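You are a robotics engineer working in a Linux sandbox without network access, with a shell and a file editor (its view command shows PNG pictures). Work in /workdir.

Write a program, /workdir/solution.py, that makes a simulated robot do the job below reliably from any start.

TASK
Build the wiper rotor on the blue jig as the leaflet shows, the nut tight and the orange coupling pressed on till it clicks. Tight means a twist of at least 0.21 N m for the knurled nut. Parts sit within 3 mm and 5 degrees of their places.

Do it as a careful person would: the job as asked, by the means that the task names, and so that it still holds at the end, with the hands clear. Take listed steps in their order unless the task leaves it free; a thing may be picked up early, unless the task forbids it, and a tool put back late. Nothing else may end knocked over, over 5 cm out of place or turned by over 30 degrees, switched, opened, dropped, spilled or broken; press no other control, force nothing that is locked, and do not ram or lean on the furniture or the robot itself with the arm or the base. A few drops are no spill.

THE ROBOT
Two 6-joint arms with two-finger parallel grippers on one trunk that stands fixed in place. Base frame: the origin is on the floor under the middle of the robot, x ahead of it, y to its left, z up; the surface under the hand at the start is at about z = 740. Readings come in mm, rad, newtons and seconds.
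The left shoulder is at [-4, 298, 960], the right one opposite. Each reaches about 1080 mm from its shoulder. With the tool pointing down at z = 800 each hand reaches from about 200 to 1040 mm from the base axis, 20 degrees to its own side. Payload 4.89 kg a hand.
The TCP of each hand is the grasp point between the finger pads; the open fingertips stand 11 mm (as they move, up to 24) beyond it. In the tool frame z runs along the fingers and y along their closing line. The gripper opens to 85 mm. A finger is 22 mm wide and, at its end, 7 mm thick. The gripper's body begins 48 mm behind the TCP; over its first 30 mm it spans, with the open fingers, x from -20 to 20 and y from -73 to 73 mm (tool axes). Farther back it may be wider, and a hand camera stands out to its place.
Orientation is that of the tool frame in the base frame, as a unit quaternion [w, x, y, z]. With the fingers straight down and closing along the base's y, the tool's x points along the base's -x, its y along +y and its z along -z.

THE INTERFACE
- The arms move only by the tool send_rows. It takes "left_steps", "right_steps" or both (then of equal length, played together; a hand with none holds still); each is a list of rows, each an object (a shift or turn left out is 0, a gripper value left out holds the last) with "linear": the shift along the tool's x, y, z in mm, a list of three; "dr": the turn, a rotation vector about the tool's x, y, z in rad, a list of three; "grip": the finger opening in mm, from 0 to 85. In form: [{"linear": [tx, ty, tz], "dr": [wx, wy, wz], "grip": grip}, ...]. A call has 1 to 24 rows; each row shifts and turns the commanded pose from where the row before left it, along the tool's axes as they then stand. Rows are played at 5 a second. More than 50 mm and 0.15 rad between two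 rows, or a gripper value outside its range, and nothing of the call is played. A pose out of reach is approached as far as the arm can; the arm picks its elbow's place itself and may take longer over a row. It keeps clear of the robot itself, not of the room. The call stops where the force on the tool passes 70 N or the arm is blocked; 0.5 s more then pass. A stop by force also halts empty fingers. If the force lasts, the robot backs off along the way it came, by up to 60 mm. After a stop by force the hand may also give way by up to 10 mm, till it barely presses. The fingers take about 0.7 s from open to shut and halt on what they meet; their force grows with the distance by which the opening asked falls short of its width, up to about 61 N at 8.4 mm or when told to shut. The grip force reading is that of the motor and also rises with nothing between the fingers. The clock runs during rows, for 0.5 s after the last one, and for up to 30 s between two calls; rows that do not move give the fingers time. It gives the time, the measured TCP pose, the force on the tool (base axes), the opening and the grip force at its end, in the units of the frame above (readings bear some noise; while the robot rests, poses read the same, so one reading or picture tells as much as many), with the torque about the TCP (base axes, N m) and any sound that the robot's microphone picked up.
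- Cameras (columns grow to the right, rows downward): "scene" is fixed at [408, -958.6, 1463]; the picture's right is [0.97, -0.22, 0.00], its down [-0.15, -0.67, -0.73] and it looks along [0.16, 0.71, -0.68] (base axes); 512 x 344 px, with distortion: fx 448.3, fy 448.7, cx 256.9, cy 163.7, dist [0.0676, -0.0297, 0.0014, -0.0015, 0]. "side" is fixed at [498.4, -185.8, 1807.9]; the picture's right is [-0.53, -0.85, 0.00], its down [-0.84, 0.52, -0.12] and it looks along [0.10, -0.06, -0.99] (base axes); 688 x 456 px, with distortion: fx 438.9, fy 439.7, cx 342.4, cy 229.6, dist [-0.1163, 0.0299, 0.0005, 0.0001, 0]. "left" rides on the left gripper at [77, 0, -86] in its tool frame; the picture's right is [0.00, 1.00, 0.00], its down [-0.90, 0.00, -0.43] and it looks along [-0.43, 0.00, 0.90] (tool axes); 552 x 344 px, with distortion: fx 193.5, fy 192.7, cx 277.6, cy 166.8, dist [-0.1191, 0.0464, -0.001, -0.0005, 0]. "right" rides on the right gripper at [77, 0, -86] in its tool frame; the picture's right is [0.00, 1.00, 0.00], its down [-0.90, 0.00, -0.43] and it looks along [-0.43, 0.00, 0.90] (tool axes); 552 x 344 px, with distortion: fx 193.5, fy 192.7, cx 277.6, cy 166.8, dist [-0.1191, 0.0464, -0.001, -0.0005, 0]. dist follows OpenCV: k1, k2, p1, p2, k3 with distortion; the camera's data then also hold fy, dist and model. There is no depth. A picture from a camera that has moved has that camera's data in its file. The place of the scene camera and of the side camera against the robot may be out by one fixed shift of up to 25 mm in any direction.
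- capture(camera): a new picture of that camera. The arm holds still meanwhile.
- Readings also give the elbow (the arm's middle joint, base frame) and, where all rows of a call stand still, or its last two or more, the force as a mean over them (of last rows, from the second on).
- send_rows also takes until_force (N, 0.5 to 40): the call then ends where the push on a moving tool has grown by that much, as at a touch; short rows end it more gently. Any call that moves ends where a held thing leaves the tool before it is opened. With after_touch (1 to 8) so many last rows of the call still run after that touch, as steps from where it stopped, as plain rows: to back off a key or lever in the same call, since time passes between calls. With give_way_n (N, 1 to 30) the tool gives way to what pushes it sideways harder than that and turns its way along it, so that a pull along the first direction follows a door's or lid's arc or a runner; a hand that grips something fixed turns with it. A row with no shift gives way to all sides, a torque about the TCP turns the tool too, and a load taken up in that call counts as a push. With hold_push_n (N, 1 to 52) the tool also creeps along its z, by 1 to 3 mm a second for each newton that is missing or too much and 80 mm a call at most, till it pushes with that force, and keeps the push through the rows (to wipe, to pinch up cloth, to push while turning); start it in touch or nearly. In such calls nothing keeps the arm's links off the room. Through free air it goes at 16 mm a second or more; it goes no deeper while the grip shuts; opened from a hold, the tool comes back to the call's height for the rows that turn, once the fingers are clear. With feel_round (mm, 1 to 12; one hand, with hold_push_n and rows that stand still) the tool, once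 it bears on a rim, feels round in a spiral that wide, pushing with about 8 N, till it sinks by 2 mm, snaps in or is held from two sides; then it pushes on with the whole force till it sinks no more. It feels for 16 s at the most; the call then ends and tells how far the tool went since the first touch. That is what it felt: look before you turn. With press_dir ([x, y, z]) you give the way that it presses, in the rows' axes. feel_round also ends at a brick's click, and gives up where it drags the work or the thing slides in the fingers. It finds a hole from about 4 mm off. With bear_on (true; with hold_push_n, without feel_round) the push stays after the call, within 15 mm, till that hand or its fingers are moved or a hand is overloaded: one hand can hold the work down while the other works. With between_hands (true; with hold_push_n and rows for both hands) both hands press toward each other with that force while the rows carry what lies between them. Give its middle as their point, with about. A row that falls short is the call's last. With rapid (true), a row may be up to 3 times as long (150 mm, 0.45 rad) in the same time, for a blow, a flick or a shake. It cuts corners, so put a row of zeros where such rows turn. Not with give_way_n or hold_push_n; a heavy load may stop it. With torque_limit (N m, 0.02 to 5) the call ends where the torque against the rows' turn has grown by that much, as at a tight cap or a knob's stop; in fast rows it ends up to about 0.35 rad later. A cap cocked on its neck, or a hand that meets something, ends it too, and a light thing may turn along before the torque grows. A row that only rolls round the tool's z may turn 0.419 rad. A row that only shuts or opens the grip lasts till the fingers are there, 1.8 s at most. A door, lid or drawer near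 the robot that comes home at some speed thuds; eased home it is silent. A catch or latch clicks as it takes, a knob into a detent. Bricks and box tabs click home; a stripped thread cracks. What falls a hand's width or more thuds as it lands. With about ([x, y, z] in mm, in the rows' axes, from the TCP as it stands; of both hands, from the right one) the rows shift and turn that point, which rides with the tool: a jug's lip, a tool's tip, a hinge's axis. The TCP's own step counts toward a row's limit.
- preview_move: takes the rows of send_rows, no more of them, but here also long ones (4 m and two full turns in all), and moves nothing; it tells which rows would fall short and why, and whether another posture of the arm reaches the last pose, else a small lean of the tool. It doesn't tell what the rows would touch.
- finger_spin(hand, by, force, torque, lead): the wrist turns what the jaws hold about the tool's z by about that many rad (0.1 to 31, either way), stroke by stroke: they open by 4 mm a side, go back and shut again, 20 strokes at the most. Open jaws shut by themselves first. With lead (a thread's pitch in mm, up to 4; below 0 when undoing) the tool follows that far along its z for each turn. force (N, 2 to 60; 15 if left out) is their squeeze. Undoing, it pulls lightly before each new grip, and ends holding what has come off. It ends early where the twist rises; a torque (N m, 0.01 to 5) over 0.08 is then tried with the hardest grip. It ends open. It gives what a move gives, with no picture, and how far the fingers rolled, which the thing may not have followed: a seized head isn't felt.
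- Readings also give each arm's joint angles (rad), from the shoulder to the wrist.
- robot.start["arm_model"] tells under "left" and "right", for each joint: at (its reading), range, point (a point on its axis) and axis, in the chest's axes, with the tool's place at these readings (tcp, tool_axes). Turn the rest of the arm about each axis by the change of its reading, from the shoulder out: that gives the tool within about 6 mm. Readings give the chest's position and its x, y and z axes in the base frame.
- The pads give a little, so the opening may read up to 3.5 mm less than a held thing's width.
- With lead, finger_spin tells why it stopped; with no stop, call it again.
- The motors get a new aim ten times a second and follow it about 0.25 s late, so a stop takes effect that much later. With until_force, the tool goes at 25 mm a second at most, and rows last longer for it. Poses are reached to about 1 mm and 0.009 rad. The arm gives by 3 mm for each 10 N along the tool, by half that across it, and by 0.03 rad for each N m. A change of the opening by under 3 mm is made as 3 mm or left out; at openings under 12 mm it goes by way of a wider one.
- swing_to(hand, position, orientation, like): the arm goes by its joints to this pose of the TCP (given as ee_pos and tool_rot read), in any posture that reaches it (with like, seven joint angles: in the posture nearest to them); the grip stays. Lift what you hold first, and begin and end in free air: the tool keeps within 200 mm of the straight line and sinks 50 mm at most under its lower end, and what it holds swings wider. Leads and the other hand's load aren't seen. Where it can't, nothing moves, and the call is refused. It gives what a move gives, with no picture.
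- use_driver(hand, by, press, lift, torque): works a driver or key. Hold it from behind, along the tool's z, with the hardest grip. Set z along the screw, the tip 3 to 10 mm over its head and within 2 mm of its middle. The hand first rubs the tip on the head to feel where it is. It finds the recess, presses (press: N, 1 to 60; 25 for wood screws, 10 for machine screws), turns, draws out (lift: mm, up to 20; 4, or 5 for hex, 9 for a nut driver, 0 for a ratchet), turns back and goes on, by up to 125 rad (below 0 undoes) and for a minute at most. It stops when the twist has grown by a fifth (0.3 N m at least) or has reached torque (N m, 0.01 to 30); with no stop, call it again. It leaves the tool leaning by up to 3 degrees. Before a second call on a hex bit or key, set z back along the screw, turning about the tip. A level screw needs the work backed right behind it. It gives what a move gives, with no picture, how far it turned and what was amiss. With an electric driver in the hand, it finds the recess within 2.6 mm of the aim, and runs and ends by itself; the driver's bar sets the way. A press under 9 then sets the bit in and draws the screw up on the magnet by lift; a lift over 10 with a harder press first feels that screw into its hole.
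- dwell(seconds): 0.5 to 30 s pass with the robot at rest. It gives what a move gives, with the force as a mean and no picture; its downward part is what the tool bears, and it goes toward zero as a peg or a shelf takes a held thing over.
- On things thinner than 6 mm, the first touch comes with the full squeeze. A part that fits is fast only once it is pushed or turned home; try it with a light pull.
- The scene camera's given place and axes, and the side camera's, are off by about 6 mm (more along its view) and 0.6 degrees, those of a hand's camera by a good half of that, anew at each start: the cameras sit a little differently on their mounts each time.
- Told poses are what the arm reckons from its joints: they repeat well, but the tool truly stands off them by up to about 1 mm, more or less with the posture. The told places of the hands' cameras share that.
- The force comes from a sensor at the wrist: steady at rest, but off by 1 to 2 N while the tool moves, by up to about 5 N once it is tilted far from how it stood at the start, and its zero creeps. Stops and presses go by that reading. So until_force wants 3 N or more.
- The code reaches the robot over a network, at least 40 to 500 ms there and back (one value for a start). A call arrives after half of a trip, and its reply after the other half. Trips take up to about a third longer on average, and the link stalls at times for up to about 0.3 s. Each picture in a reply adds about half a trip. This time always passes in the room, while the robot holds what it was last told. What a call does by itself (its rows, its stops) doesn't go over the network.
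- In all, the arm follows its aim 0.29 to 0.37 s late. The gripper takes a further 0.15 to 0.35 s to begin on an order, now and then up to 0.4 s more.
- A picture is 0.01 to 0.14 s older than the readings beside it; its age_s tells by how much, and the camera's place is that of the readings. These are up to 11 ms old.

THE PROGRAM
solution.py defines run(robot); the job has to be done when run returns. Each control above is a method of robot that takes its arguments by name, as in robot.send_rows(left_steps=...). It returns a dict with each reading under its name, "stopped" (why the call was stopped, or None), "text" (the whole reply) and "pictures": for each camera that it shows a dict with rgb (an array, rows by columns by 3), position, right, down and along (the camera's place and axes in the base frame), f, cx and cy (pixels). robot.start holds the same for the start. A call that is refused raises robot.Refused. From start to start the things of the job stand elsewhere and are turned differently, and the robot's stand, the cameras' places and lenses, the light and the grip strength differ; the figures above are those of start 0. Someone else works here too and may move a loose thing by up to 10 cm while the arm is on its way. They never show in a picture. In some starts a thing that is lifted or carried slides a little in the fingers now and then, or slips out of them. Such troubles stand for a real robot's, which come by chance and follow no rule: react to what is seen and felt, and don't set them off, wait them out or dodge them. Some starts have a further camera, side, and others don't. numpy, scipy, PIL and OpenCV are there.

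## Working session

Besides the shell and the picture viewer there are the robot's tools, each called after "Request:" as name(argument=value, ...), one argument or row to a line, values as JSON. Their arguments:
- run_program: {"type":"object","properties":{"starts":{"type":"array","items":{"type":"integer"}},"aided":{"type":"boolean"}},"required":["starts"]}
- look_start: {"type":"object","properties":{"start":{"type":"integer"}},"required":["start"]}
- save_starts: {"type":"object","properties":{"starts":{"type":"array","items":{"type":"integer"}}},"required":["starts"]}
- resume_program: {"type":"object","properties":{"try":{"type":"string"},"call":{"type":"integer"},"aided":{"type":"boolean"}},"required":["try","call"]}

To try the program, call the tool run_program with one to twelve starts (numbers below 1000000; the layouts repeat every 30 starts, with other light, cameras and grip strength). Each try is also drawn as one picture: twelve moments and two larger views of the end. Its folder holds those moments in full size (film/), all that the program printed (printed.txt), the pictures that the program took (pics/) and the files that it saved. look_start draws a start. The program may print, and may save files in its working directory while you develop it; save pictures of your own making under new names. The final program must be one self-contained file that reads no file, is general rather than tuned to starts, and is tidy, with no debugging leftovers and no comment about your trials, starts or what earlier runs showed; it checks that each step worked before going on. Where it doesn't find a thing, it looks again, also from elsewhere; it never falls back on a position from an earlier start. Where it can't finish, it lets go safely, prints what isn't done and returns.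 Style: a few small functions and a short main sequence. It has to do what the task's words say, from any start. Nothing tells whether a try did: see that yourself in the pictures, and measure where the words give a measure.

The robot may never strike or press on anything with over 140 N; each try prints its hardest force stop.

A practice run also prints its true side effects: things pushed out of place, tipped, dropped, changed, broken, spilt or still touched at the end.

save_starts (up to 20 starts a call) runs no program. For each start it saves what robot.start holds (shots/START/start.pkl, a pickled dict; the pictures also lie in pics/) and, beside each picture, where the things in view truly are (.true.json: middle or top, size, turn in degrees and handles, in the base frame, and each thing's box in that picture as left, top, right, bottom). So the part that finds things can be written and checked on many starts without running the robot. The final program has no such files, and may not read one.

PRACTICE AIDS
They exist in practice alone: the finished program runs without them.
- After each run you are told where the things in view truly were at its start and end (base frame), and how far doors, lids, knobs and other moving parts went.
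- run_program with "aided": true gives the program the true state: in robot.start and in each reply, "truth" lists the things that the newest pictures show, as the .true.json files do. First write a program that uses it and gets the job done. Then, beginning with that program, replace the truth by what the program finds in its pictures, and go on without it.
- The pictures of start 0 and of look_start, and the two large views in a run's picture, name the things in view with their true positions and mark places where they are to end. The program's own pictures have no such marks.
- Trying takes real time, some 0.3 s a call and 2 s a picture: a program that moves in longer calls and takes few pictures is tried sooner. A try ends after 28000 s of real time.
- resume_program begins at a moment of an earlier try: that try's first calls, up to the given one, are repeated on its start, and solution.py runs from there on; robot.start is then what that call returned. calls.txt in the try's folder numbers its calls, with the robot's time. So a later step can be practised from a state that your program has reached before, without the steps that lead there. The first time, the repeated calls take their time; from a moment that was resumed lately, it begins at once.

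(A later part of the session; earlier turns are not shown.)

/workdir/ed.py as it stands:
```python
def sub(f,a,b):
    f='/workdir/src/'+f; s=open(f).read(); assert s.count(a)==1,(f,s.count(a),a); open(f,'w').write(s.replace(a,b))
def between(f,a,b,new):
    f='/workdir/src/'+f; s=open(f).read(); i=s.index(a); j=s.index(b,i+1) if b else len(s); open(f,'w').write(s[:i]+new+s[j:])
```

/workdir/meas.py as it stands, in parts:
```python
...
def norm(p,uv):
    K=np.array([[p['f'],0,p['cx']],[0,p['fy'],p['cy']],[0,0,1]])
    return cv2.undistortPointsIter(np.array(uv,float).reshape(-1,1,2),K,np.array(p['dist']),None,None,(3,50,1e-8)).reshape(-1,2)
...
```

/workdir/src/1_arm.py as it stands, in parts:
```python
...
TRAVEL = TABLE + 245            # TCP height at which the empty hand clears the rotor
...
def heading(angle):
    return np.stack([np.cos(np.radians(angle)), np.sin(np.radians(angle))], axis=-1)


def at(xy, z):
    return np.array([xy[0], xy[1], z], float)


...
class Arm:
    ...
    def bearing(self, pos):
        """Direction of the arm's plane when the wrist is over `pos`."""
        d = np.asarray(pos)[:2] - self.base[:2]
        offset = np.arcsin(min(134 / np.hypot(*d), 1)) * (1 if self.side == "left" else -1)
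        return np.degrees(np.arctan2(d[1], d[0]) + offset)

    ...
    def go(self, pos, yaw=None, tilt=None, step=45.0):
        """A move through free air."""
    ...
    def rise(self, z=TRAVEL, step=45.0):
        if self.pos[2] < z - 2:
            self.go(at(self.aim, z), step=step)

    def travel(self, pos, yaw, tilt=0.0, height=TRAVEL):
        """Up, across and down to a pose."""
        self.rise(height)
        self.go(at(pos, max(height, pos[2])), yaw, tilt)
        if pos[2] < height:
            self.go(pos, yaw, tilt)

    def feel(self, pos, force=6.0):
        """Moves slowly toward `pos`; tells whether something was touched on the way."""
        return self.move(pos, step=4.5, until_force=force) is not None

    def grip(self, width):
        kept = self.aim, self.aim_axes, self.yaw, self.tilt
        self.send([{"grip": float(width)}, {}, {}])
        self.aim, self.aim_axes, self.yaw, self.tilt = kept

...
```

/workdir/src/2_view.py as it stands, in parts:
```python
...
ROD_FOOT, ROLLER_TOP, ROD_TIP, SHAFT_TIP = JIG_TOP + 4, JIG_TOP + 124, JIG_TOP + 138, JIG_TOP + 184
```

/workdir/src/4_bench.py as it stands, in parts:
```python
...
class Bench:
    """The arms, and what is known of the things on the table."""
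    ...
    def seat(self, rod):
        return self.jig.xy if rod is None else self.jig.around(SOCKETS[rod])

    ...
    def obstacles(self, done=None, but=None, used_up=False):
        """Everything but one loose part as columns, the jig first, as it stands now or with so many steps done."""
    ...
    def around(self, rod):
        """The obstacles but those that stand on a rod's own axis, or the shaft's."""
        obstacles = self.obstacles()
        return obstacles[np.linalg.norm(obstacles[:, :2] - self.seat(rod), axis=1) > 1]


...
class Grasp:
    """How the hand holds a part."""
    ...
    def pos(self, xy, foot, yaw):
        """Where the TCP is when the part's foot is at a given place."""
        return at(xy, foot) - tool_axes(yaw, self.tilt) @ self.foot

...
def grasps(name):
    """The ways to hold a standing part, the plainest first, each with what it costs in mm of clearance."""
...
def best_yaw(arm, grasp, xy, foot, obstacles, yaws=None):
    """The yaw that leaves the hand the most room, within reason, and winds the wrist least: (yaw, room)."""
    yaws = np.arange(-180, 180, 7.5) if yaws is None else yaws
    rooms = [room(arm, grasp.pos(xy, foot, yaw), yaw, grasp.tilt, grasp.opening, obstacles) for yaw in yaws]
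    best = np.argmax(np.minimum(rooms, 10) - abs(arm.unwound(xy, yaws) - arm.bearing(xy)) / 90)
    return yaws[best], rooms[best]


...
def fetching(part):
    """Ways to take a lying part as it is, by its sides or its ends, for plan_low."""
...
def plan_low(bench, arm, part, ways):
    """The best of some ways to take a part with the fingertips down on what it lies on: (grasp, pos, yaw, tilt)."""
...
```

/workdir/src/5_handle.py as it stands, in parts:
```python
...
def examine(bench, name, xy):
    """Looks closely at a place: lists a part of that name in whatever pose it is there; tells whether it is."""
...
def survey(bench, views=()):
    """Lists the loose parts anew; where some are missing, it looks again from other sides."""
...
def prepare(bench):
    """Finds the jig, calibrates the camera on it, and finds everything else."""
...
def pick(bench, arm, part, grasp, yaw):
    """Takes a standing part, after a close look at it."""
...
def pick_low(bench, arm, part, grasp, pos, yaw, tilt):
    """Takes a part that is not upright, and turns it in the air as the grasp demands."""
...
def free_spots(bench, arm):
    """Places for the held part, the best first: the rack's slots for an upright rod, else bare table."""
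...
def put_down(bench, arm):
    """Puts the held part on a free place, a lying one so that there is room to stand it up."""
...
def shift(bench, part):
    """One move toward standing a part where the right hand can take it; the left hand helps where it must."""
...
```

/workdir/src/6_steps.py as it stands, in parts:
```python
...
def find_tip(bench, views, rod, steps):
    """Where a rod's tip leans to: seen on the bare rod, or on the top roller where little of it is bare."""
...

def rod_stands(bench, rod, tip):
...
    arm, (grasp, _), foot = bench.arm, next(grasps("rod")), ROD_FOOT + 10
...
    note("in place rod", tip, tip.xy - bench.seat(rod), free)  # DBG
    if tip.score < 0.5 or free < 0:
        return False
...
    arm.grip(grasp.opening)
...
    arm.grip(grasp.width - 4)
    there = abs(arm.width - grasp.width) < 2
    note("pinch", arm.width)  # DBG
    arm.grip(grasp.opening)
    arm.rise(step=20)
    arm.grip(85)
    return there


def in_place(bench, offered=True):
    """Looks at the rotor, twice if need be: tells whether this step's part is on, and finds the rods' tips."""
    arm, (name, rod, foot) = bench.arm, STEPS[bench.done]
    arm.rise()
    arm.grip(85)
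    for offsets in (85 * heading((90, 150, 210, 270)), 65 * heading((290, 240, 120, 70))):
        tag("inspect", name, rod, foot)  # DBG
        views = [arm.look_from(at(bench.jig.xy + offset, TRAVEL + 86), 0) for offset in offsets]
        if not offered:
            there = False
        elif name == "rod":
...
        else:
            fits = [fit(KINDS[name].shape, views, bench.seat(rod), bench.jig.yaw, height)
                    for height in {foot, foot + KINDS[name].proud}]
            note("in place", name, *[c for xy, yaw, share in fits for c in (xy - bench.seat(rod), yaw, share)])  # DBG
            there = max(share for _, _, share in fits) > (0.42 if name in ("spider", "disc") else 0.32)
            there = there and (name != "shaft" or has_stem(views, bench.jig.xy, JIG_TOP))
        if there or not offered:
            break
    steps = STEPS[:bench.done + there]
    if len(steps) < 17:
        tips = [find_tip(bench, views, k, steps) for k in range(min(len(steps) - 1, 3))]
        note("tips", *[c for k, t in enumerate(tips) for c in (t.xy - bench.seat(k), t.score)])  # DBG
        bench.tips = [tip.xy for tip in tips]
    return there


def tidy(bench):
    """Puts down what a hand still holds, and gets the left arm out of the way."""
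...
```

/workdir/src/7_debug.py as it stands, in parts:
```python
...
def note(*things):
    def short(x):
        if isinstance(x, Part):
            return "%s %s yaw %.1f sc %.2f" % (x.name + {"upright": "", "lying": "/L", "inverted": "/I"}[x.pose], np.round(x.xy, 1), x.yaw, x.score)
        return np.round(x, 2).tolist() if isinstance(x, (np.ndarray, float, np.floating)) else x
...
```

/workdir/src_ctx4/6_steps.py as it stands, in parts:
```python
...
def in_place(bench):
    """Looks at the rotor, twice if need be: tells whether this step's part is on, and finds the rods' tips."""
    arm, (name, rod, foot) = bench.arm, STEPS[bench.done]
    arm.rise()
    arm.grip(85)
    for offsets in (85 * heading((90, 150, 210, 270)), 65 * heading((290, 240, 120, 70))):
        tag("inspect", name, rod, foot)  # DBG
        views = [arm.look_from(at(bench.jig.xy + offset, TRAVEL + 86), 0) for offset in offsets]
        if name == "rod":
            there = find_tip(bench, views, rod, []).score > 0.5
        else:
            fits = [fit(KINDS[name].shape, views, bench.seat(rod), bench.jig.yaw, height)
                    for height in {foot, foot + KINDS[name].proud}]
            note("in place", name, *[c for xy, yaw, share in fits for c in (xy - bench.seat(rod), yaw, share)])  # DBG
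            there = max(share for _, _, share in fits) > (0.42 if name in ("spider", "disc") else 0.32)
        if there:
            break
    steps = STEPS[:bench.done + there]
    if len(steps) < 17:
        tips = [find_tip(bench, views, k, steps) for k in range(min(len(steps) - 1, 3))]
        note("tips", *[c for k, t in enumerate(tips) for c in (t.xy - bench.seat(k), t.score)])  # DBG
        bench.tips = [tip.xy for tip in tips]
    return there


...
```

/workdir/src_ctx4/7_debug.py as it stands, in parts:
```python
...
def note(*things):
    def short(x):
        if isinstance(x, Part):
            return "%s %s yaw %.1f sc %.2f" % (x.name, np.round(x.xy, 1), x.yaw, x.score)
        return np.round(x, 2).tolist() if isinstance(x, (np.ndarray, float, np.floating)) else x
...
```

```bash
cd /workdir && python3 - <<'E'
from ed import *
between('6_steps.py','def rod_stands(','def in_place(','''def rod_stands(bench, rod, tip):
    """Makes sure of a rod that seems to stand in its socket by shutting the fingers on it."""
    arm, (grasp, _), foot = bench.arm, next(grasps("rod")), ROD_FOOT + 10
    yaw, free = best_yaw(arm, grasp, tip.xy, foot, bench.around(rod))
    note("in place rod", tip, tip.xy - bench.seat(rod), free)  # DBG
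    if tip.score < 0.5 or free < 0:
        return False
    arm.travel(at(tip.xy, TRAVEL), yaw)
    arm.grip(grasp.opening)
    arm.go(grasp.pos(tip.xy, foot + 40, yaw))
    arm.feel(grasp.pos(tip.xy, foot, yaw))
    arm.grip(grasp.width - 4)
    there = abs(arm.width - grasp.width) < 2
    note("pinch", arm.width)  # DBG
    arm.grip(grasp.opening)
    arm.rise(step=20)
    arm.grip(85)
    return there


''')
sub('6_steps.py','there = find_tip(bench, views, rod, []).score > 0.5','there = rod_stands(bench, rod, find_tip(bench, views, rod, []))')
E
cat > src/9_lay.py <<'E'


def lay_rod(bench, part, turn):
    arm = bench.arm
    grasp = [g for g, c in grasps(part.name) if g.tilt == 34][0]
    yaw, free = best_yaw(arm, grasp, part.xy, part.floor, bench.obstacles(but=part))
    pick(bench, arm, part, grasp, yaw)
    arm.rise(1060, step=25)
    arm.held = Grasp("rod", 8, 0, np.zeros(3), pose="lying")
    xy = free_spots(bench, arm)[0]
    yaw = arm.bearing(xy) + turn
    arm.go(at(xy, 1060), yaw, -52)
    arm.go(at(xy + 45 * heading(yaw), 830))
    arm.feel(at(xy + 45 * heading(yaw), 755))
    arm.held = None
    arm.grip(50)
    arm.rise(900, step=15)
    arm.go(at(xy, 1000), yaw, 0)
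    examine(bench, "rod", xy)


def right(bench):
    for again in range(3):
        try:
            if again:
                tidy(bench)
                survey(bench)
            for _ in range(6):
                for part in [p for p in bench.loose if p.pose != "upright"]:
                    note("RIGHT", part, part.pose)
                    shift(bench, part)
            return
        except Lost as why:
            note("LOST", str(why))


def run(robot):
    bench = Bench(robot)
    try:
        prepare(bench)
        first = lambda name: sorted([p for p in bench.loose if p.name == name], key=lambda p: -np.linalg.norm(p.xy - bench.jig.xy) + 3 * abs(p.xy[1] - bench.jig.xy[1] - 45) * (name == "rod"))[0]
        for name in ("bush", "nut", "coupling", "rod"):
            try:
                note("LAY", name)
                if name == "rod":
                    lay_rod(bench, first(name), 130)
                else:
                    part = first(name)
                    part.pose = "inverted"
                    shift(bench, part)
                part = bench.loose[-1]
                note("LAID", part, part.pose)
                if name == "coupling" and part.pose == "lying":
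                    part.yaw += 180
                    shift(bench, part)
                    note("FLIPPED", bench.loose[-1], bench.loose[-1].pose)
                if name == "bush" and part.pose == "lying":
                    pick_low(bench, bench.arm, part, *plan_low(bench, bench.arm, part, [w for w in fetching(part) if w[1]]))
                    put = put_down(bench, bench.arm)
                    examine(bench, name, put.xy)
            except Trouble as why:
                note("lay failed", str(why))
                tidy(bench)
                survey(bench)
            right(bench)
        note("END", *bench.loose)
    except (Trouble, robot.Refused) as why:
        note("STOPPED", str(why))
E
python3 - <<'E'
import sys; sys.path.insert(0,'/workdir')
from ed import *
sub('7_debug.py','''return "%s %s yaw %.1f sc %.2f" % (x.name,''','''return "%s %s yaw %.1f sc %.2f" % (x.name + {"upright": "", "lying": "/L", "inverted": "/I"}[x.pose],''')
E
./build.sh src/9_lay.py
```

```text
(no output)
```

Request:
run_program(
  starts=[9,3,18],
  aided=true,
)

```text
start 9: the program ran to its end; ended at 382 s after 206 calls; force stops 0; side effects: none; picture: runs/021_start9/film.png
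truly, at the start (base frame, mm): rotor shaft middle [567.0, -50.0, 832.0], turned 124.0 degrees; guide rod middle [815.0, -155.0, 811.0], turned -90.0 degrees; thrust bush middle [767.0, -198.0, 746.0], turned 120.0 degrees; wiper roller middle [742.0, -348.0, 756.0], turned 11.0 degrees; wiper roller middle [681.0, -364.0, 756.0], turned 109.0 degrees; wiper roller middle [622.0, -351.0, 756.0], turned -63.0 degrees; guide rod middle [815.0, -200.0, 811.0], turned -90.0 degrees; thrust bush middle [650.0, -295.0, 746.0], turned 132.0 degrees; wiper roller middle [754.0, -476.0, 756.0], turned -106.0 degrees; wiper roller middle [847.0, -579.0, 756.0], turned 167.0 degrees; wiper roller middle [731.0, -300.0, 756.0], turned -18.0 degrees; guide rod middle [815.0, -245.0, 811.0], turned -90.0 degrees; thrust bush middle [640.0, -424.0, 746.0], turned 37.0 degrees; wiper roller middle [823.0, -358.0, 756.0], turned 124.0 degrees; wiper roller middle [642.0, -546.0, 756.0], turned 122.0 degrees; wiper roller middle [583.0, -537.0, 756.0], turned 111.0 degrees
truly, at the end (base frame, mm): rotor shaft middle [567.0, -50.0, 832.0], turned 124.0 degrees; guide rod middle [815.0, -155.0, 811.0], turned -90.0 degrees; thrust bush middle [767.0, -198.0, 746.0], turned 120.0 degrees; wiper roller middle [742.0, -348.0, 756.0], turned 11.0 degrees; wiper roller middle [681.0, -364.0, 756.0], turned 109.0 degrees; wiper roller middle [622.0, -351.0, 756.0], turned -63.0 degrees; guide rod middle [815.0, -200.0, 811.0], turned -90.0 degrees; thrust bush middle [650.0, -295.0, 746.0], turned 132.0 degrees; wiper roller middle [754.0, -476.0, 756.0], turned -106.0 degrees; wiper roller middle [847.0, -579.0, 756.0], turned 167.0 degrees; wiper roller middle [731.0, -300.0, 756.0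], turned -18.0 degrees; guide rod middle [815.0, -245.0, 811.0], turned -90.0 degrees; thrust bush middle [584.0, -439.0, 746.0], turned -180.0 degrees; wiper roller middle [823.0, -358.0, 756.0], turned 124.0 degrees; wiper roller middle [642.0, -546.0, 756.0], turned 122.0 degrees; wiper roller middle [583.0, -537.0, 756.0], turned 111.0 degrees

start 3: the program ran to its end; ended at 576 s after 317 calls; force stops 0; side effects: none; picture: runs/021_start3/film.png
truly, at the start (base frame, mm): rotor shaft middle [384.0, -195.0, 832.0], turned 95.0 degrees; guide rod middle [765.0, -255.0, 811.0], turned -90.0 degrees; thrust bush middle [428.0, -702.0, 746.0], turned -107.0 degrees; wiper roller middle [540.0, -176.0, 756.0], turned 149.0 degrees; wiper roller middle [510.0, -578.0, 756.0], turned -46.0 degrees; wiper roller middle [563.0, -538.0, 756.0], turned -67.0 degrees; guide rod middle [765.0, -300.0, 811.0], turned -90.0 degrees; thrust bush middle [554.0, -455.0, 746.0], turned -16.0 degrees; wiper roller middle [673.0, -426.0, 756.0], turned 121.0 degrees; wiper roller middle [613.0, -395.0, 756.0], turned 117.0 degrees; wiper roller middle [719.0, -479.0, 756.0], turned -164.0 degrees; guide rod middle [765.0, -345.0, 811.0], turned -90.0 degrees; thrust bush middle [588.0, -122.0, 746.0], turned 151.0 degrees; wiper roller middle [652.0, -534.0, 756.0], turned 96.0 degrees; wiper roller middle [660.0, -626.0, 756.0], turned -85.0 degrees; wiper roller middle [487.0, -512.0, 756.0], turned 116.0 degrees
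truly, at the end (base frame, mm):

start 18: the program ran to its end; ended at 389 s after 227 calls; force stops 0; side effects: rotor coupling is still touched; picture: runs/021_start18/film.png
truly, at the start (base frame, mm): rotor shaft middle [645.0, 47.0, 832.0], turned -115.0 degrees; guide rod middle [865.0, -155.0, 811.0], turned -90.0 degrees; thrust bush middle [683.0, -351.0, 746.0], turned 115.0 degrees; wiper roller middle [694.0, -397.0, 756.0], turned -14.0 degrees; wiper roller middle [806.0, -273.0, 756.0], turned -21.0 degrees; wiper roller middle [605.0, -266.0, 756.0], turned -100.0 degrees; guide rod middle [865.0, -200.0, 811.0], turned -90.0 degrees; thrust bush middle [607.0, -166.0, 746.0], turned -62.0 degrees; wiper roller middle [462.0, -449.0, 756.0], turned -50.0 degrees; wiper roller middle [535.0, -345.0, 756.0], turned 163.0 degrees; wiper roller middle [804.0, -328.0, 756.0], turned -117.0 degrees; guide rod middle [865.0, -245.0, 811.0], turned -90.0 degrees; thrust bush middle [665.0, -50.0, 746.0], turned -45.0 degrees; wiper roller middle [721.0, -88.0, 756.0], turned 8.0 degrees; wiper roller middle [567.0, -500.0, 756.0], turned -55.0 degrees; wiper roller middle [867.0, -343.0, 756.0], turned -87.0 degrees
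truly, at the end (base frame, mm): rotor shaft middle [645.0, 47.0, 832.0], turned -115.0 degrees; guide rod middle [865.0, -155.0, 811.0], turned -90.0 degrees; thrust bush middle [683.0, -351.0, 746.0], turned 115.0 degrees; wiper roller middle [694.0, -397.0, 756.0], turned -14.0 degrees; wiper roller middle [806.0, -273.0, 756.0], turned -21.0 degrees; wiper roller middle [605.0, -266.0, 756.0], turned -100.0 degrees; guide rod middle [865.0, -200.0, 811.0], turned -90.0 degrees; thrust bush middle [607.0, -166.0, 746.0], turned -62.0 degrees; wiper roller middle [462.0, -449.0, 756.0], turned -50.0 degrees; wiper roller middle [535.0, -345.0, 756.0], turned 163.0 degrees; wiper roller middle [804.0, -328.0, 756.0], turned -117.0 degrees; guide rod middle [865.0, -245.0, 811.0], turned -90.0 degrees; thrust bush middle [634.0, -38.0, 746.0], turned -75.0 degrees; wiper roller middle [721.0, -88.0, 756.0], turned 8.0 degrees; wiper roller middle [567.0, -500.0, 756.0], turned -55.0 degrees; wiper roller middle [867.0, -343.0, 756.0], turned -87.0 degrees
```

```bash
cd /workdir; wc -l src/*.py; ls runs | tail -10
```

```text
  186 src/1_arm.py
  296 src/2_view.py
  125 src/3_find.py
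  195 src/4_bench.py
  295 src/5_handle.py
  224 src/6_steps.py
   62 src/7_debug.py
   68 src/9_lay.py
   24 src/9_prev.py
    3 src/9_torture.py
 1478 total
019_start13
019_start26
019_start6
019_start9
020_start11
020_start16
020_start4
021_start18
021_start3
021_start9
```

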